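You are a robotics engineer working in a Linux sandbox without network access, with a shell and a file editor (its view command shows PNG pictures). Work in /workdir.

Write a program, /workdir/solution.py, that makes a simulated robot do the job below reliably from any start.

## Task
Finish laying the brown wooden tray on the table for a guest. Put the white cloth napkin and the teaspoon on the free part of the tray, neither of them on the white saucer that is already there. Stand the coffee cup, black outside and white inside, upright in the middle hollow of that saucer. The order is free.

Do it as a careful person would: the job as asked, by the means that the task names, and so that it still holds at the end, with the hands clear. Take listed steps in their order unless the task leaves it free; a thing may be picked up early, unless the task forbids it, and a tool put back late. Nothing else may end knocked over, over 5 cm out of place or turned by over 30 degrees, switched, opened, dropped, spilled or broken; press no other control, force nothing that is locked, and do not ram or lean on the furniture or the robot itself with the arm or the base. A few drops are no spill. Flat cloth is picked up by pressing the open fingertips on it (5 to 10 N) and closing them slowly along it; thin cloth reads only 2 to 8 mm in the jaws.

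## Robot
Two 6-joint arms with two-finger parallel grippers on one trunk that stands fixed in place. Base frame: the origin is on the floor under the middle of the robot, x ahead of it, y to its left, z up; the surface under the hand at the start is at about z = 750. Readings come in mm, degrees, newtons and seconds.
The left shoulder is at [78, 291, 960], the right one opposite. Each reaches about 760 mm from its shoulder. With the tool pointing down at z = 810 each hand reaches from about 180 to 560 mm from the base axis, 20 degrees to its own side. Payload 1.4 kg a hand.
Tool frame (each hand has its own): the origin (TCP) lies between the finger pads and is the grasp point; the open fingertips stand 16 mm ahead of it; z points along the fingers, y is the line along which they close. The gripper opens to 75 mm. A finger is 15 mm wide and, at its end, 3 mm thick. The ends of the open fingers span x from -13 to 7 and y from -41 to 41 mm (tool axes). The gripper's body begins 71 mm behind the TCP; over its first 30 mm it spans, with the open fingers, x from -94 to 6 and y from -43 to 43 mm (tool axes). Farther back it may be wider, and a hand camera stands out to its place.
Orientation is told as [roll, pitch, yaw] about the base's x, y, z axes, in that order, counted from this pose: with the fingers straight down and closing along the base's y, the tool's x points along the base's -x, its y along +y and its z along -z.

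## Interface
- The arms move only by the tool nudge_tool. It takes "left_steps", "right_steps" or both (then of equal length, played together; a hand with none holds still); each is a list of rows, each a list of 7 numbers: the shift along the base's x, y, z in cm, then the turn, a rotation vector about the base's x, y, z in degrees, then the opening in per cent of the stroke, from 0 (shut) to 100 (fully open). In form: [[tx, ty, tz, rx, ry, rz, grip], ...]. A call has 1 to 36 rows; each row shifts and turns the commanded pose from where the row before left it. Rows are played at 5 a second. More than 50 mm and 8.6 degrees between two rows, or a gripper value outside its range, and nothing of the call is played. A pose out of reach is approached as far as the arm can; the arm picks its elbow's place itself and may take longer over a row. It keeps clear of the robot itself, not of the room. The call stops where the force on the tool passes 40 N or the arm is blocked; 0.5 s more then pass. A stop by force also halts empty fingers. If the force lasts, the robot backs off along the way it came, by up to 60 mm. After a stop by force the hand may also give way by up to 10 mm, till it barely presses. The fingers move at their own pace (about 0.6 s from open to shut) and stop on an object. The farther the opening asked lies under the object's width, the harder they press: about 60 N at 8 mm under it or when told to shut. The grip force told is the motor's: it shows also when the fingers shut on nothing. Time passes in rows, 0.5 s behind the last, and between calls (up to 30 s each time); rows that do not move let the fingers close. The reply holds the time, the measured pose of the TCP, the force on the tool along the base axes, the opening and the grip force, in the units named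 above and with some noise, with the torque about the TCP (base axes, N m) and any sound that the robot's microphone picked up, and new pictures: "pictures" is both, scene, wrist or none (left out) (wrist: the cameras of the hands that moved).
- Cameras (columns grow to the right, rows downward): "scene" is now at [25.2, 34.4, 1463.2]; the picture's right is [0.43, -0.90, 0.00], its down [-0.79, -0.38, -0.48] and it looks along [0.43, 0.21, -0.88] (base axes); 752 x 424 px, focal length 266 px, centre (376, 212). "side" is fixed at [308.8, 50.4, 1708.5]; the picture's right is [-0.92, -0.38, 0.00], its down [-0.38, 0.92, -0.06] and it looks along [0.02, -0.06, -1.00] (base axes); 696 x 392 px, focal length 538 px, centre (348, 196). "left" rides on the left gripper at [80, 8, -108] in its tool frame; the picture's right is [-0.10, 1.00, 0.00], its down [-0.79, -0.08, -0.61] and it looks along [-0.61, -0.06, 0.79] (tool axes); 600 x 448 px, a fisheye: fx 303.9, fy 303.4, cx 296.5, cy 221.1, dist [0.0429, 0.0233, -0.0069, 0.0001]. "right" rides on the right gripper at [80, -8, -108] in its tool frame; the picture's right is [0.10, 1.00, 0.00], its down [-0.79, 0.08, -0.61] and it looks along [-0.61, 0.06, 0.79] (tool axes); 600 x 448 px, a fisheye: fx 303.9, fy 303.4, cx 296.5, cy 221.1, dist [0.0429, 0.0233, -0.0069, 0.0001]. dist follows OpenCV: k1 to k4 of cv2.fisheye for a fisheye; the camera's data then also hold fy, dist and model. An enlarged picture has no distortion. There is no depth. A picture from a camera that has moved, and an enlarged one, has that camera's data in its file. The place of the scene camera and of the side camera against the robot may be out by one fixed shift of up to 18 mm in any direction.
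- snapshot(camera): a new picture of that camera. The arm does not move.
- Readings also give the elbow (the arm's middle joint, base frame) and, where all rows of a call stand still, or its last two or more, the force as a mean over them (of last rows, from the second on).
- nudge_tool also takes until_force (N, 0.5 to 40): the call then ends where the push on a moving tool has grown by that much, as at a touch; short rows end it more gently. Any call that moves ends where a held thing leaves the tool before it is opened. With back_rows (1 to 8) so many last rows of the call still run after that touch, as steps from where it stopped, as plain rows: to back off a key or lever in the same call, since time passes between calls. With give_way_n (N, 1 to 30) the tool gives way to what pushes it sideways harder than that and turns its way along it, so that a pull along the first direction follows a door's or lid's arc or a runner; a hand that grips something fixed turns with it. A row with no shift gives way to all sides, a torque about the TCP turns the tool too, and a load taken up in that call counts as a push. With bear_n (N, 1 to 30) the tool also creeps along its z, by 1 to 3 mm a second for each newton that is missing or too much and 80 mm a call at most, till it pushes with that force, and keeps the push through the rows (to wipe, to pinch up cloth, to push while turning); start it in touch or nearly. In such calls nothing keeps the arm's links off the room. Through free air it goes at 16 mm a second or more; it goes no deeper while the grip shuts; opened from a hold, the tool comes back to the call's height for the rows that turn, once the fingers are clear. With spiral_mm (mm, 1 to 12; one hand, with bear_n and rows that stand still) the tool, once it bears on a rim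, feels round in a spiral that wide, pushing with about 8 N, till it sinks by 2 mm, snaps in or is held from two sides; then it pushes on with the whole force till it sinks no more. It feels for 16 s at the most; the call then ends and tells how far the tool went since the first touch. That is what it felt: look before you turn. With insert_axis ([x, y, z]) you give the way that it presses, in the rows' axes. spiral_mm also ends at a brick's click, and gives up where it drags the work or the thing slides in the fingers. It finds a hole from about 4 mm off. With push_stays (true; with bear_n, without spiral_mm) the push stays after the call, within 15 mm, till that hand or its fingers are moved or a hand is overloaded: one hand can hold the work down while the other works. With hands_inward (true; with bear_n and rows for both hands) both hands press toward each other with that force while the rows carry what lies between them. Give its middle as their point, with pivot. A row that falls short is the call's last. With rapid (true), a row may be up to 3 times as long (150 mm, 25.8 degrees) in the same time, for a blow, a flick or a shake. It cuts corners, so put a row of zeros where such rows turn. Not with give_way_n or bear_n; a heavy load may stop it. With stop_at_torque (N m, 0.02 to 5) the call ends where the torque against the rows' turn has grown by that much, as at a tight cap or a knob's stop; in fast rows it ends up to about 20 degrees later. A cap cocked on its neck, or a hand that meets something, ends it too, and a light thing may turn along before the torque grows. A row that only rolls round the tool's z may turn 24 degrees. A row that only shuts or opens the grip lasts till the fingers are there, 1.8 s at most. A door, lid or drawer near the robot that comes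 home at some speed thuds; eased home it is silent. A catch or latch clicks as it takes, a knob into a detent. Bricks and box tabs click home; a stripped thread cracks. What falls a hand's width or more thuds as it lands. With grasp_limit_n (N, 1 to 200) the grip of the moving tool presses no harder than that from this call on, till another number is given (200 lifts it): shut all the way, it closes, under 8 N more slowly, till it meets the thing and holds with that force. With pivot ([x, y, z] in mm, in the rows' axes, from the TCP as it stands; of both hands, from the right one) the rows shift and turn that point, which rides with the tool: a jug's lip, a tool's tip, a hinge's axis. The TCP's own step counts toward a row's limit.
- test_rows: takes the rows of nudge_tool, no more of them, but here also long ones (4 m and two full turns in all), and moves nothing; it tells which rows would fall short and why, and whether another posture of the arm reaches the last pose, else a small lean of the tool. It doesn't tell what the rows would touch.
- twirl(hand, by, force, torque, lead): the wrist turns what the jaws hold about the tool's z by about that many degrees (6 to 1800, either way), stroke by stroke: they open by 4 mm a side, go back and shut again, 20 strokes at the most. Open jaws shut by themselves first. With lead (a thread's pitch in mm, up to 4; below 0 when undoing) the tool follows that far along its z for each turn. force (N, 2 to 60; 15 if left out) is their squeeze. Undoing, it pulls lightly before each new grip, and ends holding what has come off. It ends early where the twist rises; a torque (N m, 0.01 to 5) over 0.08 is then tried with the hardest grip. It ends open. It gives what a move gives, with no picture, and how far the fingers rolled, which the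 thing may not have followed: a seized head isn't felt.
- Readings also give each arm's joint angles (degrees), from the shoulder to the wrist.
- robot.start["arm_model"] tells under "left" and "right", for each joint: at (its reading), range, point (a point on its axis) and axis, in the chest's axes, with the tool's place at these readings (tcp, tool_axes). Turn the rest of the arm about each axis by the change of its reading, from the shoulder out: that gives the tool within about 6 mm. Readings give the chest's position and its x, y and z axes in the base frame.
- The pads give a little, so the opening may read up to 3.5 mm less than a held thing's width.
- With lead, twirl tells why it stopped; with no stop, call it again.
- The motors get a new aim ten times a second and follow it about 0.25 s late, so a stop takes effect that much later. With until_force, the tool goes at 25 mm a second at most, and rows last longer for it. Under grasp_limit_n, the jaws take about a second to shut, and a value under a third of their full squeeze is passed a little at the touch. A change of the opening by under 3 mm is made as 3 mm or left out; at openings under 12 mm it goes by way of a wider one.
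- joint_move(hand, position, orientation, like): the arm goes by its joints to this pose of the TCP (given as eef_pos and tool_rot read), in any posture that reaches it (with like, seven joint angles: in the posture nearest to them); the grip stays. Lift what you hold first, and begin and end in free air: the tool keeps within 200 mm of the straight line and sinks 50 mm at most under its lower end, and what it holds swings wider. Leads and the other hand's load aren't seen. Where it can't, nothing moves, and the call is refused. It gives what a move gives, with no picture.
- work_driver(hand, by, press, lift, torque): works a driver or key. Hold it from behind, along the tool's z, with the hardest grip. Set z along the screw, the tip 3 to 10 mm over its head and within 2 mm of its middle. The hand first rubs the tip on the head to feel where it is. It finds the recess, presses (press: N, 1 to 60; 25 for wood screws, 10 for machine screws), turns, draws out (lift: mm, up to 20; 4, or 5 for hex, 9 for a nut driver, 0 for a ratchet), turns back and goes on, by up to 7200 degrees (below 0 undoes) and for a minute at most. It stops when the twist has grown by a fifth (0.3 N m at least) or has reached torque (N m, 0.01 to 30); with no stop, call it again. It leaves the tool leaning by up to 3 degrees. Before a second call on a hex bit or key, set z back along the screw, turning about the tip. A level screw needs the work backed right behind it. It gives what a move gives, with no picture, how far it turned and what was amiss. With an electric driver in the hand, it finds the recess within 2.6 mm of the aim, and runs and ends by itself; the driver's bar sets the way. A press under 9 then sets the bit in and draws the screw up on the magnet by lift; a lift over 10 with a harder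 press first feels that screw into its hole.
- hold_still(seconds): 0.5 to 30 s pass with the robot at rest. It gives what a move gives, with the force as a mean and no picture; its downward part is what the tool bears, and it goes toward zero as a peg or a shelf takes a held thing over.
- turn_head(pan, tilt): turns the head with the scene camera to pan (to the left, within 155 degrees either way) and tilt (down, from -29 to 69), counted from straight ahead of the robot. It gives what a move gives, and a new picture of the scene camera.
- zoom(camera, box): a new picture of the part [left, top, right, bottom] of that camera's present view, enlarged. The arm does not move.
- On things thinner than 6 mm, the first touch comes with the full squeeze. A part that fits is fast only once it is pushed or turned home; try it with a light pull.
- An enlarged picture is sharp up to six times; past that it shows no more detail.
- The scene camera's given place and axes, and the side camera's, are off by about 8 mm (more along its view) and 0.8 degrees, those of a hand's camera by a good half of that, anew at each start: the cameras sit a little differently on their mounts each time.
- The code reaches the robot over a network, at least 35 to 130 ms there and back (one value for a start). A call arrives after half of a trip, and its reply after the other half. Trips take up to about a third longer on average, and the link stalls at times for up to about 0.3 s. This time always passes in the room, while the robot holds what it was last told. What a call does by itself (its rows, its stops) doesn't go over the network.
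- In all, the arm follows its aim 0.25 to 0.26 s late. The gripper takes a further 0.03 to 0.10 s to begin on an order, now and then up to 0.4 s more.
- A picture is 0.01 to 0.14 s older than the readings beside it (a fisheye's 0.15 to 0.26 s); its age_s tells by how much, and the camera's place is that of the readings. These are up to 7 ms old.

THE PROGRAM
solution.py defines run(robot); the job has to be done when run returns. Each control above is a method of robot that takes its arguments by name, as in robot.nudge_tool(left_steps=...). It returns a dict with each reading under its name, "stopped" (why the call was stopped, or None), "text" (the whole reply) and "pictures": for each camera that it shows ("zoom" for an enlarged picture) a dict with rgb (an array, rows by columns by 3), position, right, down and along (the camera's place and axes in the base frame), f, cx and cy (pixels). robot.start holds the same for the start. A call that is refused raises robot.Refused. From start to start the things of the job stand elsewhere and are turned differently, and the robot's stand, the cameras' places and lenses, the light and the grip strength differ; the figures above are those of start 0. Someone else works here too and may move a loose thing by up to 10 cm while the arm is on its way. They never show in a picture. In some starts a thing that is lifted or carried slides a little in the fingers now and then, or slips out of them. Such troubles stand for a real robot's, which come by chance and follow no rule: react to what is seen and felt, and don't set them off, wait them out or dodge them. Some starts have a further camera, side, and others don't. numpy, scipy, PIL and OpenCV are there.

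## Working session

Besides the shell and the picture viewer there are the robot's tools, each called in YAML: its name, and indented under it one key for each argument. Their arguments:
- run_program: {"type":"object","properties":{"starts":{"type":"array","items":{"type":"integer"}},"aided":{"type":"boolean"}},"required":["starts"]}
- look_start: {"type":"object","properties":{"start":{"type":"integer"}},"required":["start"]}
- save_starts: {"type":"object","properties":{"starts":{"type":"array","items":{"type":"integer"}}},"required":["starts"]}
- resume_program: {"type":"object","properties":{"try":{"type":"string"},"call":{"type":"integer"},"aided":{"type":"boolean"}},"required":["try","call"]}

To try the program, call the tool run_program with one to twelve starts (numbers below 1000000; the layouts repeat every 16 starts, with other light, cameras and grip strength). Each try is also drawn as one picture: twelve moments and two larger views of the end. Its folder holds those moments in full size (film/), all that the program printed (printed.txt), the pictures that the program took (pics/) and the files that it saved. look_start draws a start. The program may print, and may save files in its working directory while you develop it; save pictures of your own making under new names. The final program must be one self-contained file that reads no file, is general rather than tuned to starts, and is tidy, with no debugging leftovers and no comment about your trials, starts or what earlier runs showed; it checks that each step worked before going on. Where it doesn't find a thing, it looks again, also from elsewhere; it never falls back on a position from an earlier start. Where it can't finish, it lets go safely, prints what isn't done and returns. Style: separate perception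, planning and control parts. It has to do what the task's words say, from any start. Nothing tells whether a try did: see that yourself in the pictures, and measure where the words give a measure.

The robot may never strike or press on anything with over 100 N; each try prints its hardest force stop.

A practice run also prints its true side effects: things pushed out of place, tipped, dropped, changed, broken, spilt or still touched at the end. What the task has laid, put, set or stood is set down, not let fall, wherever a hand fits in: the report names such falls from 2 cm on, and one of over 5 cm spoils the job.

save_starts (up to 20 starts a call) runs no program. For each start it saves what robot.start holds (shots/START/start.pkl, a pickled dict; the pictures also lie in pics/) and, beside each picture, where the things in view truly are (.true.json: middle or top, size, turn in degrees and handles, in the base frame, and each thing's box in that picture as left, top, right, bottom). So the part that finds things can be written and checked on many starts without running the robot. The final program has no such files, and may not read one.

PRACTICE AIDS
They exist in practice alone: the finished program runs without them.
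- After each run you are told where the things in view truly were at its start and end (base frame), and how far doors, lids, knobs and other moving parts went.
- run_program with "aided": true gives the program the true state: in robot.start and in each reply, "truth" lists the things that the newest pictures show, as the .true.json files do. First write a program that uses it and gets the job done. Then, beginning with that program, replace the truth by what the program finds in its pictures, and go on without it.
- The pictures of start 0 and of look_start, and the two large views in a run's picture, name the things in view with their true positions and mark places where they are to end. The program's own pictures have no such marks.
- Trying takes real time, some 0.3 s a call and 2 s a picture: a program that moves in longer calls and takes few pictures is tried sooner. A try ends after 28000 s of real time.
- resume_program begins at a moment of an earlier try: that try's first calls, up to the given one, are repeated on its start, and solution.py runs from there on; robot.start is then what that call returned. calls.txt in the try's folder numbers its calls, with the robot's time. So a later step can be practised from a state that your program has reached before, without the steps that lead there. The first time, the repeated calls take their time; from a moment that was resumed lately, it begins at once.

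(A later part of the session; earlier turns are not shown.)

```bash
cd /workdir && cat src/3_planning.py
```

```text
# ======================================================================================
# Planning
# ======================================================================================

ORDER = ("napkin", "spoon", "cup")
HOVER = 105.0               # height above a grasp from which a hand finds its own place
HANGING_CLOTH = lattice(span(55, 15), span(25, 25), [0, 52])    # in the tool's axes
LIFT = {"napkin": 64.0, "spoon": 34.0, "cup": 42.0}
AWKWARD = 85.0              # a plan's cost from which a change of hands is considered


class Kinematics:
    """One arm's joints, from the robot's own model."""

    def __init__(self, start, hand):
        model = start["arm_model"][hand]
        chest = Pose(start["chest position"], np.transpose(start["chest axes"]))
        self.joints = joints = length(model["axis"], axis=1) > 0.5
        self.rest = np.array(model["at"])[joints]
        self.points = chest.place(np.array(model["point"])[joints])
        self.axes = np.array(model["axis"])[joints] @ chest.axes.T
        self.axes /= length(self.axes, axis=1, keepdims=True)
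        self.tool = chest @ Pose(model["tcp"],
                                 Rotation.from_matrix(np.transpose(model["tool_axes"])).as_matrix())
        self.limits = np.array(model["range"])[joints] + [7, -7]
        self.limits[2, 0] = 38      # a straighter elbow leaves no reach to make up for sagging
        self.base = self.points[0]

    def forward(self, angles):
        """The tool's pose, and each joint's point and axis."""
        link, points, axes = Pose([0, 0, 0]), [], []
        for point, axis, angle in zip(self.points, self.axes, angles - self.rest):
            points.append(link.place(point))
            axes.append(link.axes @ axis)
            link = link.moved(spin=angle * axes[-1], about=points[-1])
        return link @ self.tool, np.array(points), np.array(axes)

    def solve(self, pose, seed=None):
        """Joint angles that give the pose, well inside their ranges, or None."""
        swing = bearing(pose.pos - self.base) - bearing(self.tool.pos - self.base)
        angles = np.array([self.rest[0] + wrap(swing) * self.axes[0, 2], 45, 70, 70, 90, 0]
                          if seed is None else seed, float)
        for _ in range(25):
            tool, points, axes = self.forward(angles)
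            shift, spin = tool.step_to(pose)
            error = np.r_[shift, 200 * np.radians(spin)]
            if length(error) < 0.5:
                return angles
            rates = np.vstack([np.cross(axes, tool.pos - points).T, 200 * axes.T])
            step = np.degrees(np.linalg.solve(rates.T @ rates + 25 * np.eye(6), rates.T @ error))
            angles, before = np.clip(angles + step * min(1, 30 / abs(step).max()), *self.limits.T), angles
            if abs(angles - before).max() < 0.02:
                break
        return None

    def within_reach(self, pose, seed):
        """The pose, with the wrist leant towards the shoulder as far as reaching it takes."""
        axis = heading(bearing(pose.pos - self.base) - 90)
        leant = (pose.moved(spin=lean * axis) for lean in range(0, 49, 4))
        return next((trial for trial in leant if self.solve(trial, seed) is not None), pose)

    def solids(self, angles):
        """Convex solids round the forearm and the wrist."""
        elbow, *wrist = self.forward(angles)[1][2:]
        ball = 32 * lattice(*[(-1, 1)] * 3)
        forearm = [elbow, elbow + 45 * UP, wrist[0], wrist[0] + 25 * UP]
        return [np.vstack([ball + point for point in part]) for part in (forearm, wrist)]

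    def strain(self, pose, sight=None):
        """A cost for a stretched arm, a twisted wrist, and for hiding a thing from a view."""
        angles = self.solve(pose) if length(pose.pos - self.base) < 740 else None
        if angles is None:
            return np.inf
        cost = 0.7 * max(0, 60 - angles[2]) + 0.2 * max(0, abs(angles[5]) - 70)
        if sight:
            view, thing = sight
            solids = self.solids(angles) + [pose.place(part) for part in gripper_parts(7)]
            shown = view.without(solids, 1).shows(view.project(thing.outline)[None]).mean()
            cost += 120 * (1 - shown) ** 2
        return cost


@dataclass(frozen=True)
class Plan:
    """How one hand takes a thing to its place. The poses are the tool's."""
    hand: str
    thing: Thing
    goal: Thing
    opening: float
    grasp: Pose
    release: Pose
    cost: float
    route: list = None      # from above the grasp to above the release


def seat_error(cup, saucer):
    return length((cup.pos - saucer.pos)[:2])


def is_laid(scene, name):
    """Whether the scene shows the thing where the task wants it."""
    if not {name, "tray", "saucer"} <= scene.keys():
        return False
    thing, tray, saucer = scene[name], scene["tray"], scene["saucer"]
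    if name == "cup":
        return seat_error(thing, saucer) < 5.5 and thing.pose.tilt < 4
    overhang = tray.distance(thing.outline).max()
    return overhang < (5 if name == "napkin" else -6) and saucer.distance(thing.outline).min() > 2


def roomiest(scene, shape, yaw, others):
    """The place on the tray's floor, at this yaw, with most room to its rim and to the others."""
    tray = scene["tray"]
    pose = Pose([0, 0, 0], turn(yaw * UP))
    spots = tray.pose.place(lattice(span(110, 4), span(80, 4), [TRAY_FLOOR]))
    points = spots[:, None] + pose.place(shape.outline[::2])
    rooms = [-tray.distance(points).max(1) - TRAY.wall + 5,
             scene["saucer"].distance(points).min(1) - 8]
    rooms += [other.distance(points).min(1) for other in others]
    crowding = np.exp(-np.array(rooms) / 6).sum(0)
    return Thing(shape, pose.moved(spots[crowding.argmin()]))


def goals(scene, name):
    """Where the thing may be laid; a napkin's x axis runs along the ridge that the pinch leaves."""
    tray, saucer = scene["tray"], scene["saucer"]
    if name == "cup":
        return [Thing(CUP, Pose(saucer.pos + HOLLOW * UP))]
    if name == "spoon":
        others = [scene["napkin"]] if "napkin" in scene else []
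        return [roomiest(scene, SPOON, tray.pose.yaw + flip, others) for flip in (0, 180)]
    away = -np.sign(tray.pose.inverse().place(saucer.pos))
    strip = Thing(SPOON, tray.pose @ Pose([58 * away[0], 66 * away[1], TRAY_FLOOR]))
    spoon = scene["spoon"] if is_laid(scene, "spoon") else strip
    pinched = cloth_shape(rounded_box(NAPKIN_SIDE, 0.85 * NAPKIN_SIDE, 5, 5, 80))
    return [roomiest(scene, pinched, tray.pose.yaw + 90, [spoon])]


def from_above(point, yaw, pitch=0, roll=0):
    """The tool with its fingertips at the point, leaning about its y and its x axis."""
    axes = turn(yaw * UP) @ turn([roll, 0, 0]) @ turn([0, -pitch, 0]) @ FINGERS_DOWN
    return Pose(point - TIP * axes[:, 2], axes)


def rim_grasp(cup, azimuth, side, lean):
    """The tool astride the cup's wall at this azimuth, leaning along the rim to one side."""
    out, along = heading(azimuth), side * heading(azimuth + 90)
    down = turn(5 * heading(azimuth + 90)) @ -UP
    sine, cosine = np.sin(np.radians(lean)), np.cos(np.radians(lean))
    x, z = down * sine - along * cosine, down * cosine + along * sine
    own = Pose(CUP_WALL * out + (CUP_HEIGHT - 9) * UP, np.column_stack([x, np.cross(z, x), z]))
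    return cup.pose @ own


def flat_options(thing, goal):
    """Groups of grasps and releases for the napkin or the spoon, each with its cost.

    Any grasp of a group goes with any release of it.
    """
    if thing.shape is SPOON:
        for along, flip, pitch in itertools.product((-8, 4, -24, -40), (0, 180), (0, 15, 30)):
            start, end = (item.pose.place([along, 0, 0]) for item in (thing, goal))
            grasp = from_above(start, thing.pose.yaw + flip, pitch)
            yield ([(0.5 * abs(along + 8) + 0.6 * pitch + 0.5 * (34 - opening), grasp, opening)
                    for opening in (34, 24, 17)],
                   [(0.6 * abs(roll), from_above(end, goal.pose.yaw + flip, pitch, roll))
                    for roll in (0, 10, -10, 18, -18, 26, -26, 33, -33)])
        return
    sides = np.ptp(thing.shape.outline[:, :2], axis=0)
    yield ([(pitch + 0.5 * (sides.max() - sides[quarter % 2]),
             from_above(thing.pos, thing.pose.yaw + 90 * quarter, pitch),
             min(STROKE, sides[1 - quarter % 2] - 12))
            for quarter in range(4) for pitch in (0, 15, 30)],
           [(0.7 * pitch + 2 * abs(roll), from_above(goal.pos, goal.pose.yaw + flip, pitch, roll))
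            for flip in (0, 180) for pitch in (0, 15, 30) for roll in (0, 10, -10)])


def cup_options(cup, goal):
    """The same for the cup, which is taken by its rim away from the handle."""
    for side, lean in itertools.product((-1, 1), (25, 35, 43, 50, 56)):
        yield ([(lean + max(0, lean - 43) + 0.3 * max(0, 70 - abs(azimuth)),
                 rim_grasp(cup, azimuth, side, lean), 42)
                for azimuth in range(-165, 181, 15) if abs(azimuth) >= 45],
               [(0, rim_grasp(goal, azimuth, side, lean)) for azimuth in range(0, 360, 15)])


def crowding(pose, opening, others):
    """A cost for the gripper's nearness to other things; infinite if it would hit china."""
    points = pose.place(np.vstack(gripper_parts(opening)))
    cost = 0
    for other in others:
        room = other.clearance(points)
        if room < {CUP: 10, SAUCER: 4}.get(other.shape, -np.inf):
            return np.inf
        cost += 3 * np.clip(8 - room, 0, 16)
    return cost


def find_route(kinematics, plan, others):
    """A low way for the held thing, bent round or at last lifted over what stands in it."""
    name = plan.thing.shape.name
    load = HANGING_CLOTH if name == "napkin" else plan.grasp.inverse().place(plan.thing.body)
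    points = np.vstack(gripper_parts(7) + [load])
    across = heading(bearing(plan.release.pos - plan.grasp.pos) + 90)
    for rise, aside in [(0, 0), (0, 70), (0, -70), (8, 0), (0, 150), (0, -150), (20, 0), (55, 0)]:
        start, end = (pose.raised(TABLE + LIFT[name] + rise - thing.pos[2])
                      for pose, thing in ((plan.grasp, plan.thing), (plan.release, plan.goal)))
        shift, spin = start.step_to(end)
        middle = start.moved(shift / 2 + aside * across, spin / 2)
        route = [start] + start.line_to(middle, 14, 4) + middle.line_to(end, 14, 4)
        if any(other.clearance(pose.place(points)) < 7 for pose in route[2:-2] for other in others):
            continue
        angles = kinematics.solve(start)
        for pose in route[::3]:
            angles = None if angles is None else kinematics.solve(pose, angles)
        if angles is not None:
            return route
    return None


def cheapest_plan(scene, thing, places, arms, view=None):
    """The cheapest workable plan to one of the places, or None. The view should see the cup."""
    others = [other for name, other in scene.items() if name != thing.shape.name]
    beside = [other for other in others
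              if other.shape in (TRAY, CUP) or other.distance(thing.pos) > 0]
    options = cup_options if thing.shape is CUP else flat_options
    plans = []
    for goal in places:
        sight = (view, goal) if view and thing.shape is CUP else None
        for (grasps, releases), (hand, arm) in itertools.product(options(thing, goal), arms.items()):
            starts = [(cost + arm.strain(pose) + crowding(pose, opening, beside), pose, opening)
                      for cost, pose, opening in grasps]
            starts = [start for start in starts if start[0] < np.inf]
            ends = [(cost + arm.strain(pose, sight) + crowding(pose, 30, others), pose)
                    for cost, pose in releases if starts]
            plans += [Plan(hand, thing, goal, opening, grasp, release,
                           first + last + 0.08 * length(grasp.step_to(release)[1]))
                      for first, grasp, opening in starts for last, release in ends if last < np.inf]
    for plan in sorted(plans, key=lambda plan: plan.cost)[:40]:
        arm = arms[plan.hand]
        if arm.solve(plan.grasp.raised(55)) is not None and (route := find_route(arm, plan, others)):
            return replace(plan, route=route)
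    return None


def stopovers(scene, thing, ground, arms):
    """Free places for the thing on ground that is known to be table, handy for both arms."""
    sides = ConvexHull(np.vstack(ground)[:, :2]).equations
    spots = table_points(10, TABLE).reshape(-1, 3)
    spots = spots[np.argsort(np.max([length(spots - arm.base, axis=1) for arm in arms.values()], 0))]
    places = []
    for yaw in range(0, 180, 45) if thing.shape is SPOON else [thing.pose.yaw]:
        pose = Pose([0, 0, 0], turn(yaw * UP))
        points = spots[:, None] + pose.place(thing.shape.outline[::4])
        free = (points[..., :2] @ sides[:, :2].T + sides[:, 2]).max((1, 2)) < 10
        for name, other in scene.items():
            free &= (other.distance(points).min(1) > 15) | (name == thing.shape.name)
        places += [Thing(thing.shape, pose.moved(spot)) for spot in spots[free][:1]]
    return places


def make_plan(scene, name, ground, arms, view):
    """The next move for the thing, or None: to its place, or to where that gets easier."""
    thing, places = scene[name], goals(scene, name)
    direct = cheapest_plan(scene, thing, places, arms, view)
    if direct and direct.cost < AWKWARD:
        return direct
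    first = cheapest_plan(scene, thing, stopovers(scene, thing, ground, arms), arms)
    onward = first and cheapest_plan(scene, first.goal, places, arms, view)
    if onward and (not direct or max(first.cost, onward.cost) < direct.cost - 20):
        return first
    return direct


def lookout(kinematics, mount, point, solids):
    """A pose from which the hand's camera sees the point across the head's line of sight."""
    side = -np.sign(kinematics.base[1])
    sight = np.array([-0.3, 0, 0.954])      # in the tool's axes, past the fingertips
    poses = []
    for yaw, distance in itertools.product((70, 55, 85, 40), (420, 480)):
        axes = from_above(point, side * yaw, 33).axes
        poses.append(Pose(point - axes @ (distance * sight + mount.pos), axes))
    return min(poses, key=lambda pose: kinematics.strain(pose)
               + max(0, 170 - length(np.vstack(solids) - pose.pos, axis=1).min()))
```

```bash
cd /workdir && cat src/4_control.py
```

```text
# ======================================================================================
# Control
# ======================================================================================

CRUISE = 880.0              # the TCP's least height on the way between jobs
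TRIES = 6                   # for each thing
HELD_GAP = {"napkin": (1.5, 14), "spoon": (2, 12), "cup": (3.5, 12)}
RELEASE_GAP = {"napkin": STROKE, "spoon": 22.0, "cup": 42.0}


class Trouble(Exception):
    """A step didn't work. The hand withdraws, and the table is surveyed again."""


class Arm:
    """One arm. It rests off its command, so each move starts from where it is read to be."""

    def __init__(self, robot, hand):
        self.robot, self.hand = robot, hand
        self.reading = robot.start
        self.kinematics = Kinematics(robot.start, hand)
        self.shift, self.twist = np.zeros(3), np.eye(3)     # from the read pose to the true one
        self.command = self.read_pose
        self.opening = STROKE
        self.picture = View(robot.start["pictures"][hand])
        self.mount = find_mount(self.picture, self.read_pose, self.gap)

    def read(self, name):
        return np.array(self.reading[f"{self.hand}_{name}"])

    @property
    def read_pose(self):
        rotation = Rotation.from_euler("xyz", self.read("tool_rot"), degrees=True).as_matrix()
        return Pose(self.read("eef_pos"), rotation @ FINGERS_DOWN)

    @property
    def pose(self):
        return Pose(self.read_pose.pos + self.shift, self.read_pose.axes @ self.twist)

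    @property
    def gap(self):
        return float(self.read("finger_gap"))

    @property
    def angles(self):
        return self.read("joint angles")[self.kinematics.joints]

    @property
    def lead(self):
        """How far the command runs ahead of the reading: a shift and a spin."""
        return np.concatenate(self.read_pose.step_to(self.command))

    @property
    def parts(self):
        return [self.pose.place(part) for part in gripper_parts(self.gap)]

    @property
    def camera(self):
        """The hand's camera, as long as the arm rests where it took its last picture."""
        error = np.concatenate(self.picture.pose.step_to(self.pose @ self.mount))
        return Camera(self.robot, self.hand, self.picture, error)

    def send(self, steps, openings=None, **options):
        """Play steps, each a shift and a spin, with these openings."""
        openings = [self.opening] * len(steps) if openings is None else openings
        rows = [[float(value) for value in (*step[:3] / 10, *step[3:], 100 * opening / STROKE)]
                for step, opening in zip(steps, openings)]
        self.opening = openings[-1]
        for first in range(0, len(rows), 36):
            self.reading = self.robot.nudge_tool(**{f"{self.hand}_steps": rows[first:first + 36]},
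                                                 **options)
            if self.reading["stopped"]:
                raise Trouble(self.reading["stopped"])
            if "out of reach" in self.reading["text"]:
                raise Trouble("the hand's way leads out of its reach")
        for step in steps:
            self.command = self.command.moved(step[:3], step[3:])

    def grip(self, openings, **options):
        self.send(np.zeros((len(openings), 6)), list(openings), **options)

    def follow(self, waypoints, stride):
        """Lead the tool through the waypoints, by at most a stride a row, and let it come to rest."""
        poses = [self.pose]
        for waypoint in waypoints:
            poses += poses[-1].line_to(waypoint, stride, min(8, 2 + stride / 5))
        steps = [np.concatenate(a.step_to(b)) for a, b in zip(poses, poses[1:])]
        self.send(steps + [np.zeros(6)])

    def reach(self, pose, near=2.0, stride=15):
        """Go to the pose, and push on against friction and sagging till the hand is near it."""
        def miss():
            shift, spin = self.pose.step_to(pose)
            return np.hypot(length(shift), 1.5 * length(spin))

        idle = 0
        for attempt in range(8):
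            before = miss()
            if before < near:
                return
            self.follow([pose], stride)
            idle += miss() if attempt and miss() > 0.75 * before else 0
            if idle > 45:
                raise Trouble("the hand doesn't get to its aim")

    def travel(self, pose):
        """Rise clear of the things, and go to the pose along the joints' own way."""
        kinematics = self.kinematics
        if self.pose.pos[2] < CRUISE - 15:
            self.follow([kinematics.within_reach(self.pose.at_height(CRUISE + 10), self.angles)], 20)
        first, last = self.angles, kinematics.solve(kinematics.within_reach(pose, None))
        if last is None:
            raise Trouble("the hand's aim is out of its reach")
        count = int(np.ceil(max(abs(last - first) / [3, 4, 5, 6, 7, 7]))) + 1
        floor, way = min(CRUISE, pose.pos[2]), []
        for angles in np.linspace(first, last, count)[1:]:
            step = kinematics.forward(angles)[0]
            way.append(kinematics.within_reach(step.at_height(max(floor, step.pos[2])), angles))
        self.follow(way, 40)

    def descend(self, pose, beyond=0.0):
        """Come down on the pose and up to so far beyond it; tells whether the hand met something.

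        The joints stick at first, so a short halt counts only after they have begun to slide.
        """
        pressed, sliding = 0, False
        while (height := self.pose.pos[2] - pose.pos[2]) > 1 - beyond:
            step = min(np.clip(height / 2, 5, 14), height + beyond)
            self.follow([pose.raised(height - step)], max(2.5, step / 3))
            short = self.pose.pos[2] - pose.pos[2] - (height - step)
            sliding = sliding or short < step / 3
            pressed = pressed + short if short > step / 2 else 0
            if pressed > (7 if beyond and sliding and height < 10 else 24):
                return True
        return False

    def ease_off(self, height):
        """Take the weight off the fingertips till they have risen by so much."""
        top = self.pose.pos[2] + height
        for _ in range(8):
            if self.pose.pos[2] < top:
                self.send([np.array([0, 0, 3.5, 0, 0, 0])])

    def park(self):
        """Go out of the head's sight, by the robot's own way if need be."""
        side = np.sign(self.kinematics.base[1])
        rest = from_above([310, 460 * side, 1000], 30 * side, 10)
        try:
            if length(self.pose.pos - rest.pos) > 60:
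                self.travel(rest)
        except Trouble:
            self.reading = self.robot.joint_move(hand=self.hand, position=rest.pos.tolist(),
                                                 orientation=[0, -10, 30 * side])

    def look(self):
        """A view from the hand's camera, without the gripper itself."""
        self.grip([self.opening] * 2, pictures="wrist")
        self.picture = View(self.reading["pictures"][self.hand])
        return self.camera.view.without(self.parts[:3], 6)

    def believe(self, pose):
        """Take this as the tool's true pose, unless it is further off than the arm ever is."""
        shift, spin = self.read_pose.step_to(pose)
        plausible = length(shift) < 50 and length(spin) < 10
        if plausible:
            self.shift, self.twist = shift, self.read_pose.axes.T @ pose.axes
        return plausible

    def locate(self, scout, solids=()):
        """Find the hand's true pose from the table's grain; tells whether that worked."""
        view = scout.bare(self.look(), 8).without(solids, 8)
        camera = scout.grain.locate(view, self.pose.pos)
        return camera is not None and self.believe(camera @ self.mount.inverse())


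class Transfer:
    """Carries out one plan: approach, take, carry, put."""

    def __init__(self, arms, scout, plan):
        self.scout, self.plan = scout, plan
        self.arm, self.watcher = sorted(arms, key=lambda arm: arm.hand != plan.hand)
        self.name = plan.thing.shape.name
        self.grasp = plan.grasp
        self.held = plan.grasp.inverse() @ plan.thing.pose      # the thing in the tool's axes
        self.lifted = False
        self.free_lead = None       # the arm's lead before it took the thing's weight

    def run(self):
        try:
            self.approach()
            self.take()
            self.carry()
            if self.name == "cup" and self.scout.scene["saucer"].distance(self.plan.goal.pos) < 0:
                self.seat_cup()
            else:
                self.put_down()
        except Trouble:
            if self.lifted and self.holds():
                self.put_back()
            raise

    @property
    def load(self):
        """The held thing, as far as its place in the fingers is known."""
        return Thing(self.plan.thing.shape, self.arm.pose @ self.held)

    def holds(self):
        least, most = HELD_GAP[self.name]
        return least < self.arm.gap < most

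    def check_hold(self):
        if not self.holds():
            raise Trouble(f"it isn't in the fingers ({self.arm.gap:.1f} mm between them)")

    def approach(self):
        """Hover just over the thing, and aim at it as the hand's own camera now sees it."""
        arm, thing = self.arm, self.plan.thing
        arm.opening = self.plan.opening
        arm.travel(self.grasp.raised(HOVER))
        located = arm.locate(self.scout)
        arm.reach(self.grasp.raised(46 if thing.shape is CUP else 36), near=4)
        view = self.scout.bare(arm.look(), 3, {"cup"} - {self.name})
        reach = 15 if located else 36
        seen = find_cup([view], thing, reach, 6) if thing.shape is CUP else settle(view, thing, reach, 12)
        if seen.score > (LIKELY + 0.1 if thing.shape.exact else LIKELY):
            if length(seen.pos - thing.pos) > (12 if located else 45):
                raise Trouble("it has been moved")
            if thing.shape is CUP:
                standing = Pose([*seen.pos[:2], thing.pos[2]], thing.pose.axes)
                arm.believe(standing @ seen.pose.inverse() @ arm.pose)
                seen = replace(seen, pose=standing)
            self.grasp = seen.pose @ thing.pose.inverse() @ self.grasp
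        elif not self.scout.doubted(thing):
            self.scout.doubts.append(thing)
            raise Trouble("the hand doesn't see it where the head did")
        arm.reach(self.grasp.at_height(arm.pose.pos[2] - 6))

    def take(self):
        arm, opening = self.arm, self.plan.opening
        if self.name == "spoon":
            if not arm.descend(self.grasp, 12) or arm.pose.pos[2] > self.grasp.pos[2] + 16:
                raise Trouble("the fingertips don't find the surface beside it")
            arm.ease_off(2)
        elif arm.descend(self.grasp.raised(8 if self.name == "napkin" else 0)):
            raise Trouble("the fingers meet something on the way down")
        self.free_lead = arm.lead
        if self.name == "napkin":
            arm.grip([opening] * 3 + list(np.linspace(opening, 0, 20)), bear_n=7)
        else:
            arm.grip(list(np.linspace(opening, 0, 8)[1:]) + [0, 0])
        if not self.holds():
            gap = arm.gap
            arm.grip([opening] * 4)
            raise Trouble(f"the grasp missed ({gap:.1f} mm between the fingers)")

    def carry(self):
        arm, route = self.arm, self.plan.route
        self.lifted = True
        arm.reach(self.grasp.at_height(route[0].pos[2]), near=5, stride=8)
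        self.check_hold()
        arm.follow(route[1:], 15)
        arm.reach(route[-1], near=5)
        self.check_hold()

    def let_go(self, opening):
        """Open slowly and rise."""
        arm = self.arm
        arm.grip(list(np.linspace(arm.gap + 3, opening, int(opening / 5))) + [opening])
        self.lifted = False
        arm.follow([arm.pose.raised(50)], 8)

    def put_back(self):
        """Return the thing to where it was taken from."""
        arm, route = self.arm, self.plan.route
        nearest = np.argmin([length(pose.pos - arm.pose.pos) for pose in route])
        try:
            arm.follow([arm.pose.at_height(route[nearest].pos[2])] + route[nearest::-1], 12)
            arm.descend(self.grasp, 16)
        finally:
            self.let_go(self.plan.opening)

    def put_down(self):
        """Lower the thing till its place bears it."""
        arm, release = self.arm, self.plan.release
        arm.locate(self.scout, [arm.pose.place(HANGING_CLOTH) if self.name == "napkin"
                                else self.load.body])
        arm.reach(release.at_height(arm.pose.pos[2] - 6), near=3)
        if not arm.descend(release.raised(2), 18):
            raise Trouble("nothing bears it")
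        self.check_hold()
        self.let_go(RELEASE_GAP[self.name])

    def seat_cup(self):
        """Steer the cup into the hollow while the head and the other hand's camera watch it."""
        arm, watcher = self.arm, self.watcher
        solids = arm.parts + arm.kinematics.solids(arm.angles)
        watcher.travel(lookout(watcher.kinematics, watcher.mount, self.plan.goal.pos + 45 * UP, solids))
        watcher.locate(self.scout, solids + [self.load.body])
        standing = False
        for _ in range(12):
            seat = self.sight_cup()
            release, (shift, spin) = seat @ self.held.inverse(), self.load.pose.step_to(seat)
            aside, height, tilt = length(shift[:2]), -shift[2], length(spin)
            if standing and aside < 3.5 and height < 2.5:
                break
            if aside < (3.5 if standing else 2) and tilt < 2 and height < 9:
                self.hand_over(release)
                standing = True
                continue
            if standing:
                arm.reach(arm.pose.raised(8), near=3, stride=4)
                standing = False
            arm.reach(release.raised(12 if height > 20 else 6), near=1.5, stride=5)
        if not standing:
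            self.hand_over(release)
        self.let_go(RELEASE_GAP["cup"])

    def sight_cup(self):
        """Measure how the cup sits in the fingers; gives the pose it should have in the hollow."""
        arm = self.arm
        self.check_hold()
        solids = arm.parts + arm.kinematics.solids(arm.angles) + self.watcher.parts[:2]
        cup, saucer = self.scout.track_cup(self.load, self.watcher.camera, solids)
        if saucer.score < LIKELY - 0.1:
            raise Trouble("the saucer isn't where it was")
        if cup.score > LIKELY:
            self.held = arm.pose.inverse() @ cup.pose
        return Pose(saucer.pos + HOLLOW * UP, turn(self.load.pose.yaw * UP))

    def hand_over(self, release):
        """Lower the cup and pass its weight to the saucer, so that the arm won't spring."""
        arm = self.arm
        step = np.concatenate(arm.pose.step_to(release)) + self.free_lead - arm.lead
        arm.send([step / 12] * 12 + [np.zeros(6)])


class Job:
    """Surveys the table, lays the next thing, and goes on till the survey shows all in place."""

    def __init__(self, robot):
        self.robot = robot
        self.arms = [Arm(robot, hand) for hand in ("left", "right")]
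        self.park()
        self.scout = Scout(robot, self.look_from_hands)

    def park(self):
        for arm in sorted(self.arms, key=lambda arm: arm.pose.pos[2]):
            arm.park()

    def look_from_hands(self):
        views = []
        for arm in self.arms:
            side = np.sign(arm.kinematics.base[1])
            for place, yaw in (([430, 230 * side, 970], 0), ([280, 90 * side, 970], -35 * side)):
                arm.travel(from_above(place, yaw, 10))
                views.append(arm.look())
            arm.park()
        return views

    def next_plan(self, tries):
        scout = self.scout
        arms = {arm.hand: arm.kinematics for arm in self.arms}
        for name in ORDER:
            known = {name, "tray", "saucer"} <= scout.scene.keys()
            if known and tries[name] < TRIES and not is_laid(scout.scene, name):
                if plan := make_plan(scout.scene, name, scout.ground, arms, scout.head.view):
                    return plan
        return None

    def work(self):
        tries = dict.fromkeys(ORDER, 0)
        while plan := self.next_plan(tries):
            name = plan.thing.shape.name
            tries[name] += 1
            try:
                Transfer(self.arms, self.scout, plan).run()
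                self.scout.scene[name] = plan.goal      # where the survey looks first
            except (Trouble, self.robot.Refused) as trouble:
                print(f"The {name}: {trouble}. Looking again.")
            self.park()
            self.scout.survey()

    def report(self):
        scene = self.scout.scene
        for name in Scout.SHAPES:
            if name not in scene:
                print(f"Not done: the {name} can't be found.")
            elif name in ORDER and not is_laid(scene, name):
                print(f"Not done: the {name} isn't in its place.")
        if all(is_laid(scene, name) for name in ORDER):
            print("The tray is laid.")


def run(robot):
    try:
        job = Job(robot)
        job.work()
        job.report()
    except (Trouble, robot.Refused) as trouble:
        print(f"Not done: the tray isn't fully laid, because an arm was stopped ({trouble}).")
```

```bash
cd /workdir && cat dev/wrap.py dev/ed.py dev/sum.sh dev/show.py dev/calls.py dev/lib.py dev/build.sh dev/ends.py dev/moves.py; ls runs; ls runs/016_start13
```

```text
# ---------------- development wrapper (not part of the final program)
import pickle as _pk, time as _tm, traceback as _tb
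np.set_printoptions(precision=1,suppress=True,linewidth=200)
_LOG=[]; _NOTE=[]; _T={}
def _say(*a): _NOTE.append(f'[{len(_LOG)}] '+' '.join(str(x) for x in a))
class _Rob:
    def __init__(s,r): s._r=r; s.start=r.start; s.Refused=r.Refused; _LOG.append(('start',{},r.start))
    def __getattr__(s,n):
        def f(**k):
            r=getattr(s._r,n)(**k); _LOG.append((n,k,r))
            for t in r.get('truth',[]) or []: _T[t['name']+('T' if 'top' in t and t['name']=='saucer' else '')]=t
            return r
        return f
def _hook(cls,name,after):
    old=getattr(cls,name)
    def new(s,*a,**k):
        r=old(s,*a,**k); after(s,r,*a,**k); return r
    setattr(cls,name,new)
def _th(t): return f'{t.shape.name} {t.pos} yaw {t.pose.yaw:.0f} tilt {t.pose.tilt:.1f} sc {t.score:.2f}'
def _tr(name):
    t=_T.get({'cup':'coffee cup','spoon':'teaspoon','napkin':'cloth napkin'}[name]); 
    if not t: return ''
    if name=='cup': return f"TRUE rel {np.array(t['centre'][:2])-14.5*heading(t['yaw'])[:2]-_T['saucerT']['top'][:2]} tilt {t['tilt']} z {np.mean(t['foot_top_z'])-795.5}"
    return f"TRUE {t['centre']} {t.get('yaw')}"
_hook(Scout,'survey',lambda s,r,*a:_say('SURVEY',' | '.join(_th(t) for t in s.scene.values()),[n for n in ORDER if is_laid(s.scene,n)]))
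_hook(Head,'calibrate',lambda s,r,*a:_say('head',s.error))
_hook(Scout,'track_cup',lambda s,r,g,*a:_say('  track rel',r[0].pos-r[1].pos-7*UP,f'tilt {r[0].pose.tilt:.1f} sc {r[0].score:.2f}/{r[1].score:.2f} guess',g.pos-r[1].pos-7*UP,_tr('cup')))
_hook(Transfer,'hand_over',lambda s,r,p:_say('  handed over',s.arm.pose.pos-p.pos,s.arm.pose.step_to(p)[1]))
_hook(Arm,'locate',lambda s,r,*a:_say('  locate',s.hand,r,s.shift,Pose([0,0,0]).step_to(Pose([0,0,0],s.twist))[1]))
_hook(Arm,'descend',lambda s,r,p,*a:_say('  descend',r,s.pose.pos-p.pos,s.pose.step_to(p)[1],'lead',s.lead,'F',s.read('contact_force')))
_hook(Arm,'reach',lambda s,r,p,**k:_say('  reach',s.pose.pos-p.pos,s.pose.step_to(p)[1],'lead',s.lead))
_hook(Transfer,'approach',lambda s,r:_say(' approached, shift',s.plan.grasp.step_to(s.grasp)))
_hook(Transfer,'take',lambda s,r:_say(' took gap',s.arm.gap))
_hook(Transfer,'carry',lambda s,r:_say(' carried gap',s.arm.gap))
_hook(Transfer,'let_go',lambda s,r,o:_say(' let go; goal',s.plan.goal.pos))
_hook(Job,'next_plan',lambda s,p,t:p and _say('PLAN',p.thing.shape.name,p.hand,f'cost {p.cost:.0f} open {p.opening:.0f} tilt {p.grasp.tilt:.0f}/{p.release.tilt:.0f} route {len(p.route)} z {p.route[0].pos[2]:.0f}'))
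_settle=settle
def settle(view,thing,reach,swing=0.):
    r=_settle(view,thing,reach,swing)
    if view.fisheye is not None and thing.shape is not CUP: _say('  hand sees',r.pos-thing.pos,f'{wrap(r.pose.yaw-thing.pose.yaw):.1f} sc {r.score:.2f}')
    return r
_fc=find_cup
def find_cup(views,g,*a):
    r=_fc(views,g,*a)
    if views[0].fisheye is not None: _say('  hand finds cup',r.pos-g.pos,f'tilt {r.pose.tilt:.1f} sc {r.score:.2f}')
    return r
_print=print
def print(*a): _say('PRINT',*a); _print(*a)
_run=run
def run(robot):
    t=_tm.process_time()
    try: _run(_Rob(robot))
    except Exception: _say(_tb.format_exc()); raise
    finally:
        _say('cpu',round(_tm.process_time()-t)); open('notes.txt','w').write('\n'.join(_NOTE)+'\n')
        _pk.dump(_LOG,open('log.pkl','wb'))
def sub(path, old, new):
    s=open(path).read(); assert s.count(old)==1, (path, old[:60], s.count(old)); open(path,'w').write(s.replace(old,new))
def between(path, a, b, new):
    s=open(path).read(); i=s.index(a); j=s.index(b,i) if b else len(s); open(path,'w').write(s[:i]+new+s[j:])
G,P,L,C='src/1_geometry.py','src/2_perception.py','src/3_planning.py','src/4_control.py'
# short summary of runs: sh dev/sum.sh runs/015_*
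for r in "$@"; do echo "== $r"; grep -E "PLAN|PRINT|hand sees|hand finds|took|carried|locate.*False|Traceback|Error|cpu" $r/notes.txt | sed -E 's/^\[([0-9]+)\] +/\1:/; s/ +/ /g; s/route.*//' | tr '\n' '|' | sed 's/|\([0-9]*:PLAN\)/\n\1/g'; echo; grep "track rel" $r/notes.txt | tail -1 | cut -c1-150;  grep -c "track rel" $r/notes.txt; done
import sys,pickle,glob; sys.path.insert(0,'dev')
from tile import *
# show.py RUN cols scale idx... (a-b ranges; negative = from the end)
L=pickle.load(open(sys.argv[1]+'/log.pkl','rb')); idx=[]
for a in sys.argv[4:]:
    if ':' in a: lo,hi=a.split(':'); idx+=range(int(lo),int(hi)+1)
    else: idx.append(int(a))
ims=[];lab=[]
for i in idx:
    for c,p in L[i][2].get('pictures',{}).items(): ims.append(p['rgb'][:,:,::-1]);lab.append(f'{i%len(L)} {c}')
tile(ims,'dev/t.png',int(sys.argv[2]),float(sys.argv[3]),lab)
import sys,pickle,numpy as np
np.set_printoptions(precision=1,suppress=True,linewidth=220)
L=pickle.load(open(sys.argv[1]+'/log.pkl','rb'))
for a in sys.argv[2:]:
  lo,hi=(a.split(':')*2)[:2]
  for i in range(int(lo),int(hi)+1):
    n,k,r=L[i]
    if n!='nudge_tool': print(i,n,k); continue
    h='left' if 'left_steps' in k else 'right'; s=np.array(k[h+'_steps'])
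    print(i,h,len(s),'sum',s[:,:3].sum(0)*10,s[:,3:6].sum(0),'g',round(s[-1,6]),{a:b for a,b in k.items() if 'steps' not in a},'->',r[h+'_eef_pos'],r[h+'_tool_rot'],'q',r[h+'_joint angles'],'F',r[h+'_contact_force'],'gap',r[h+'_finger_gap'],r['stopped'],r['time'])
    if 'text' in r and len(sys.argv)==3 and lo==hi: print(r['text'])
import sys,pickle,glob,time; sys.path.insert(0,'/workdir/dev')
from tile import tile
exec(''.join(open(f).read() for f in sorted(glob.glob('/workdir/src/[0-9]*.py'))))
np.set_printoptions(precision=1,suppress=True,linewidth=190,sign=' ')
def truth(r): return {t['name']+('T' if 'top' in t and t['name']=='saucer' else ''):t for t in r.get('truth',[])}
def true_things(T):
    o={}
    if 'tray' in T: o['tray']=Thing(TRAY,Pose(T['tray']['top'][:2]+[750],turn(T['tray']['yaw']*UP)))
    if 'saucerT' in T: o['saucer']=Thing(SAUCER,Pose(T['saucerT']['top'][:2]+[754]))
    if 'coffee cup' in T:
        c=T['coffee cup']; o['cup']=Thing(CUP,Pose(np.array(c['centre'])-14.5*heading(c['yaw'])-34.5*UP,turn(c['yaw']*UP)))
    if 'teaspoon' in T:
        c=T['teaspoon']; o['spoon']=Thing(SPOON,Pose(np.array(c['centre'])-7*UP,turn(c['yaw']*UP)))
    if 'cloth napkin' in T:
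        c=T['cloth napkin']; p=Pose(c['centre'][:2]+[750]); k=np.array(c['corners']); k[:,2]=755; o['napkin']=Thing(cloth_shape(spaced(k,80)-p.pos),p)
    return o
def draw(pic,view,things,masks=True):
    im=np.ascontiguousarray(pic['rgb'][:,:,::-1]).copy()
    if masks: im[view.clear==0]=im[view.clear==0]//2+np.array([60,0,60],np.uint8)
    for t in things:
        for p in view.silhouette(t.outline,t.shape.bead)[0]:
            if abs(p).max()<3000: cv2.circle(im,(int(round(p[0])),int(round(p[1]))),1,(0,0,255),-1)
    return im
RUNS=['005_start1','006_start2','006_start4','006_start5','006_start9','006_start14']
def load(run): return pickle.load(open(f'/workdir/runs/{run}/log.pkl','rb'))
cd /workdir; cat src/[0-9]*.py > solution.py; [ "$1" = final ] || cat dev/wrap.py >> solution.py; python3 -m py_compile solution.py && wc -l solution.py
import sys,pickle; sys.path.insert(0,'dev')
from tile import *
import numpy as np
# ends.py RUN... : the last close-up of the tray in each run
ims=[];lab=[]
for run in sys.argv[1:]:
    L=pickle.load(open(run+'/log.pkl','rb')); i=max(i for i,e in enumerate(L) if e[0]!='zoom')+1
    ims.append(L[i][2]['pictures']['zoom']['rgb'][20:-10,110:-110,::-1]); lab.append(run.split('_')[-1])
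tile(ims,'dev/t.png',3,1.0,lab)
import pickle,sys
L=pickle.load(open(sys.argv[1]+'/log.pkl','rb')); last={}
for i,(n,k,r) in enumerate(L):
    for t in r.get('truth',[]):
        if t['name'] in sys.argv[2:]:
            c=(t.get('centre') or t.get('top'),t.get('yaw'),t.get('tilt')); key=(t['name'],'top' in t)
            if c!=last.get(key): print(i,t['name'][:4],*c,end=' | ')
            last[key]=c
print()
002_start0
003_start0
004_start1
004_start14
004_start2
004_start4
004_start5
004_start9
005_start1
006_start14
006_start2
006_start4
006_start5
006_start9
007_start0
008_start3
011_start0
012_start0
013_start1
013_start14
013_start4
013_start9
014_start1
015_start14
015_start2
015_start3
015_start5
015_start6
015_start7
016_start10
016_start11
016_start12
016_start13
016_start14
016_start15
016_start4
016_start8
calls.txt
film
film.png
log.pkl
notes.txt
pics
printed.txt
solution.py
```

```bash
cd /workdir && cat runs/016_start13/notes.txt | cut -c1-220
```

```text
[9] head [ 0.   0.  -9.1 -0.3  0.3  0. ]
[14] SURVEY tray [487.5 -70.  750. ] yaw 45 tilt 0.0 sc 0.79 | saucer [544.2 -39.4 754. ] yaw 0 tilt 0.0 sc 0.99 | cup [619.  268.5 749.9] yaw 128 tilt 0.6 sc 1.00 | spoon [410.  125.8 750. ] yaw -45 tilt 0.0 sc 0.95 | n
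[14] PLAN napkin right cost 7 open 75 tilt 0/0 route 17 z 830
[16]   locate right True [ 3.1 -1.4  3.5] [-3.4 -0.   1.8]
[18]   reach [-0.2  0.1 -0.1] [ 0.1  0.  -0.1] lead [-0.3  0.1 -4.5 -0.3  0.5  0.4]
[19]   hand sees [0. 0. 0.] 0.0 sc 0.97
[20]   reach [-0.2  0.6  0.5] [ 0.2 -0.1 -0.2] lead [-0.2 -0.4 -5.  -0.1  0.3  0.2]
[20]  approached, shift (array([ 0., -0.,  0.]), array([0., 0., 0.]))
[24]   descend False [-0.7  0.1 -0.8] [ 0.1  0.  -0.1] lead [-1.5 -2.8 -5.2 -0.7  0.6 -0.3] F [-0.6 -1.1  1.4]
[25]  took gap 3.8
[27]   reach [ 2.4 -0.5 -0.8] [0.6 0.4 0.2] lead [ 3.4  4.8 30.2  1.  -0.6  0.1]
[29]   reach [-0.9  1.   0.4] [-0.2 -0.3 -0.2] lead [ 2.6 -0.2 19.  -0.3  0.2  0.1]
[29]  carried gap 3.7
[30]   locate right True [ 3.3 -5.6  3.8] [-3.3 -1.2  1.7]
[31]   reach [-0.3 -2.5 -0.1] [ 0.3  0.  -0.2] lead [ 2.9  2.3 19.1  0.   0.2 -0.1]
[38]   descend True [-0.9  0.6  2.4] [-0.1 -0.3 -0.2] lead [ 3.  -0.3  6.3 -0.3 -0.3 -0.2] F [-3.1 -0.5  6.6]
[40]  let go; goal [ 449.3 -148.3  754. ]
[47] SURVEY tray [487.5 -70.  750. ] yaw 45 tilt 0.0 sc 0.80 | saucer [544.2 -39.4 754. ] yaw 0 tilt 0.0 sc 1.00 | cup [619.1 268.5 749.9] yaw 132 tilt 0.6 sc 1.00 | spoon [410.  125.8 750. ] yaw -45 tilt 0.0 sc 0.95 | n
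[47] PLAN spoon left cost 20 open 34 tilt 0/0 route 25 z 800
[49]   locate left True [  5.2 -13.8   1.7] [-1.8 -4.   1. ]
[51]   reach [ 1.4 -0.9  0.4] [0.1 0.4 0. ] lead [-1.1  2.8 -5.6  0.3  0.7  0.1]
[52]   hand sees [0.8 0.2 0. ] -0.5 sc 0.94
[53]   reach [-0.4  0.8  0.2] [ 0.1 -0.2  0. ] lead [-0.7  1.8 -5.6  0.3  0.4  0.1]
[53]  approached, shift (array([0.9, 0.3, 0. ]), array([ 0. ,  0. , -0.5]))
[58]   descend True [-0.1 -0.7  3. ] [0.1 0.1 0.1] lead [ -2.9   2.6 -15.4   0.8   0.6   0.1] F [ 0.9 -0.2  7.2]
[66]  took gap 6.3
[67]   reach [-1.5  1.3 -1.4] [-0.3  0.   0. ] lead [ 4.6 -2.5  7.5 -0.4 -1.1 -0. ]
[69]   reach [ 0.3 -0.3 -3.3] [-0.4  0.1  0.2] lead [-1.1 -0.4 -0.5 -0.3  0.2  0.3]
[69]  carried gap 6.3
[70]   locate left True [ 17.3 -30.6  17.5] [-1.5 -2.2 -0.6]
[72]   reach [-0.4  0.5 -1.2] [ 0.  -0.  -0.2] lead [ 1.5 -1.1  7.  -0.4 -1.  -0.6]
[78]   descend True [ 1.8 -2.2 14.6] [ 0.6 -0.2 -0.1] lead [ -7.2   7.6 -34.4   2.2   1.2   0.5] F [-3.8  3.7 12.7]
[80]  let go; goal [394.9 -61.1 754. ]
[93] SURVEY tray [481.1 -67.5 750. ] yaw 43 tilt 0.0 sc 0.79 | saucer [539.2 -39.4 754. ] yaw 0 tilt 0.0 sc 0.99 | cup [619.1 268.5 749.9] yaw 132 tilt 0.7 sc 0.99 | spoon [380.8 -38.1 754. ] yaw 42 tilt 0.0 sc 0.96 | na
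[93] PLAN cup left cost 45 open 42 tilt 35/35 route 25 z 852
[95]   locate left True [ 6.5 -8.3  5.9] [-1.4 -3.4  2.2]
[100]   reach [ 1.6 -0.3  3.3] [-0.2  0.6  0.1] lead [ 0.1  0.1  9.2  0.1 -0.6 -0.1]
[101]   hand finds cup [ 1.2  0.1 -1.2] tilt 0.5 sc 1.00
[102]   reach [-1.3  0.1 -0.5] [ 0.1 -0.5  0. ] lead [ 1.4  0.   9.6  0.1 -1.1 -0. ]
[102]  approached, shift (array([1.2, 0.1, 0. ]), array([ 0.,  0., -0.]))
[107]   descend False [ 0.5  0.6 -0.6] [ 0.1  0.1 -0.1] lead [-2.  -0.3 -3.6  0.2  0.5 -0. ] F [-6.  -0.7  1.2]
[108]  took gap 6.0
[110]   reach [ 1.1  2.9 -0.5] [-0.5 -0.5 -0. ] lead [10.5 -3.4 28.4 -0.8 -3.9 -0.4]
[112]   reach [1.5 0.3 3.1] [-0.1  0.2 -0.4] lead [ 7.1 -9.4 11.6 -2.1 -1.6  0.1]
[112]  carried gap 5.7
[114]   locate right True [  0.4 -11.5   8.1] [ 2.2 -1.1  0.2]
[116]   track rel [ 0.5 -5.9 34.2] tilt 2.8 sc 0.95/0.99 guess [ 1.9  0.1 33.9] TRUE rel [-0.6 -6. ] tilt 3 z 33.5
[119]   reach [1.4 0.  0.2] [0.2 0.1 0.1] lead [ 7.1 -6.9 14.9 -2.4 -1.9 -0.1]
[121]   track rel [ 0.2 -1.6 11.6] tilt 0.1 sc 0.89/1.00 guess [ 1.5  0.1 12.3] TRUE rel [ 0.4 -2. ] tilt 1 z 11.0
[123]   reach [-1.2  0.1  0.2] [ 0.  -0.2 -0. ] lead [ 9.9 -6.7 14.2 -2.3 -2.2 -0.1]
[125]   track rel [-1.2  0.2  6.4] tilt 0.1 sc 0.88/0.99 guess [-1.4  0.4  6.3] TRUE rel [-0.6 -0. ] tilt 0 z 6.5
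[126]   handed over [-3.1  1.7 -0.1] [-0.5 -0.5  0.1]
[128]   track rel [-2.5  3.   0.6] tilt 0.5 sc 0.84/0.99 guess [-3.8  2.5 -0.2] TRUE rel [-1.6  2. ] tilt 0 z 0.0
[134]   reach [ 1.   1.2 -1.7] [-0.   0.1  0.1] lead [ 9.3 -9.7 29.  -2.9 -3.1 -0.2]
[138]   reach [-0.6 -0.5  0.6] [ 0.1  0.3 -0.2] lead [ 6.7 -8.  14.8 -2.2 -1.9 -0.1]
[140]   track rel [-0.   0.2  5.9] tilt 0.3 sc 0.89/0.99 guess [-0.2 -0.8  6.5] TRUE rel [ 0.4 -1. ] tilt 1 z 5.5
[141]   handed over [-3.   2.1  0.4] [-0.7 -0.6 -0.1]
[143]   track rel [-3.7  1.3  1.1] tilt 0.6 sc 0.75/0.99 guess [-2.7  2.7  0.1] TRUE rel [-3.6  1. ] tilt 0 z 0.5
[151]   reach [ 0.8 -0.6  1.3] [ 0.2  0.1 -0.1] lead [10.2 -9.3 31.6 -3.1 -3.2 -0. ]
[157]   reach [-0.2 -0.2 -0.5] [ 0.  -0.1  0. ] lead [ 7.4 -7.6 11.4 -2.4 -1.7 -0. ]
[159]   track rel [ 2.8 -2.9  4.2] tilt 3.6 sc 0.82/0.99 guess [-1.2  0.1  5.6] TRUE rel [ 1.4 -2. ] tilt 4 z 3.0
[161]   reach [-0.5 -1.1 -0.3] [ 0.1 -0.  -0.1] lead [ 6.9 -5.4 12.5 -1.8 -1.4 -0.2]
[163]   track rel [ 2.7 -2.   1.5] tilt 0.3 sc 0.85/0.99 guess [-0.4 -1.3  5.8] TRUE rel [ 2.4 -2. ] tilt 1 z 1.5
[168]   reach [ 0.6  0.9 -0.7] [-0.2  0.2  0. ] lead [ 8.3 -9.6 28.  -3.2 -3.   0. ]
[170]   track rel [0.5 2.  5.2] tilt 0.5 sc 0.90/0.96 guess [0.3 0.9 5. ] TRUE rel [0.4 2. ] tilt 1 z 5.0
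[171]   reach [-0.   0.2  0.2] [-0.   0.2 -0. ] lead [ 8.3 -9.9 27.9 -3.2 -2.8  0. ]
[173]   track rel [0.3 0.5 6.3] tilt 0.1 sc 0.88/1.00 guess [0.7 0.2 6.1] TRUE rel [0.4 1. ] tilt 1 z 5.5
[174]   handed over [-3.1  2.9 -0.6] [-0.7 -0.6 -0.1]
[176]   track rel [-3.7  2.   0.8] tilt 0.4 sc 0.76/0.99 guess [-3.5  3.7 -0.9] TRUE rel [-2.4  3.1] tilt 0 z 0.0
[182]   reach [-0.1  1.2 -2.5] [-0.1 -0.1  0.1] lead [ 8.7 -9.7 27.5 -2.7 -2.9 -0.1]
[185]   reach [-0.5 -0.3  0.5] [ 0.1 -0.1 -0.2] lead [ 6.  -7.4  8.4 -1.7 -1.4 -0.3]
[187]   track rel [0.3 0.8 5.2] tilt 0.4 sc 0.88/0.99 guess [-0.6 -0.5  6.6] TRUE rel [0.6 1.1] tilt 0 z 5.0
[188]   handed over [-0.1  2.  -0.3] [-0.3 -0.2 -0. ]
[190]  let go; goal [539.2 -39.4 761. ]
[197] SURVEY tray [481.1 -67.5 750. ] yaw 43 tilt 0.0 sc 0.67 | saucer [539.2 -39.8 754. ] yaw 0 tilt 0.0 sc 0.71 | cup [538.8 -38.8 760.9] yaw 124 tilt 0.9 sc 0.88 | spoon [380.8 -38.1 754. ] yaw 42 tilt 0.0 sc 0.97 | n
[197] PRINT The tray is laid.
[197] cpu 32
```

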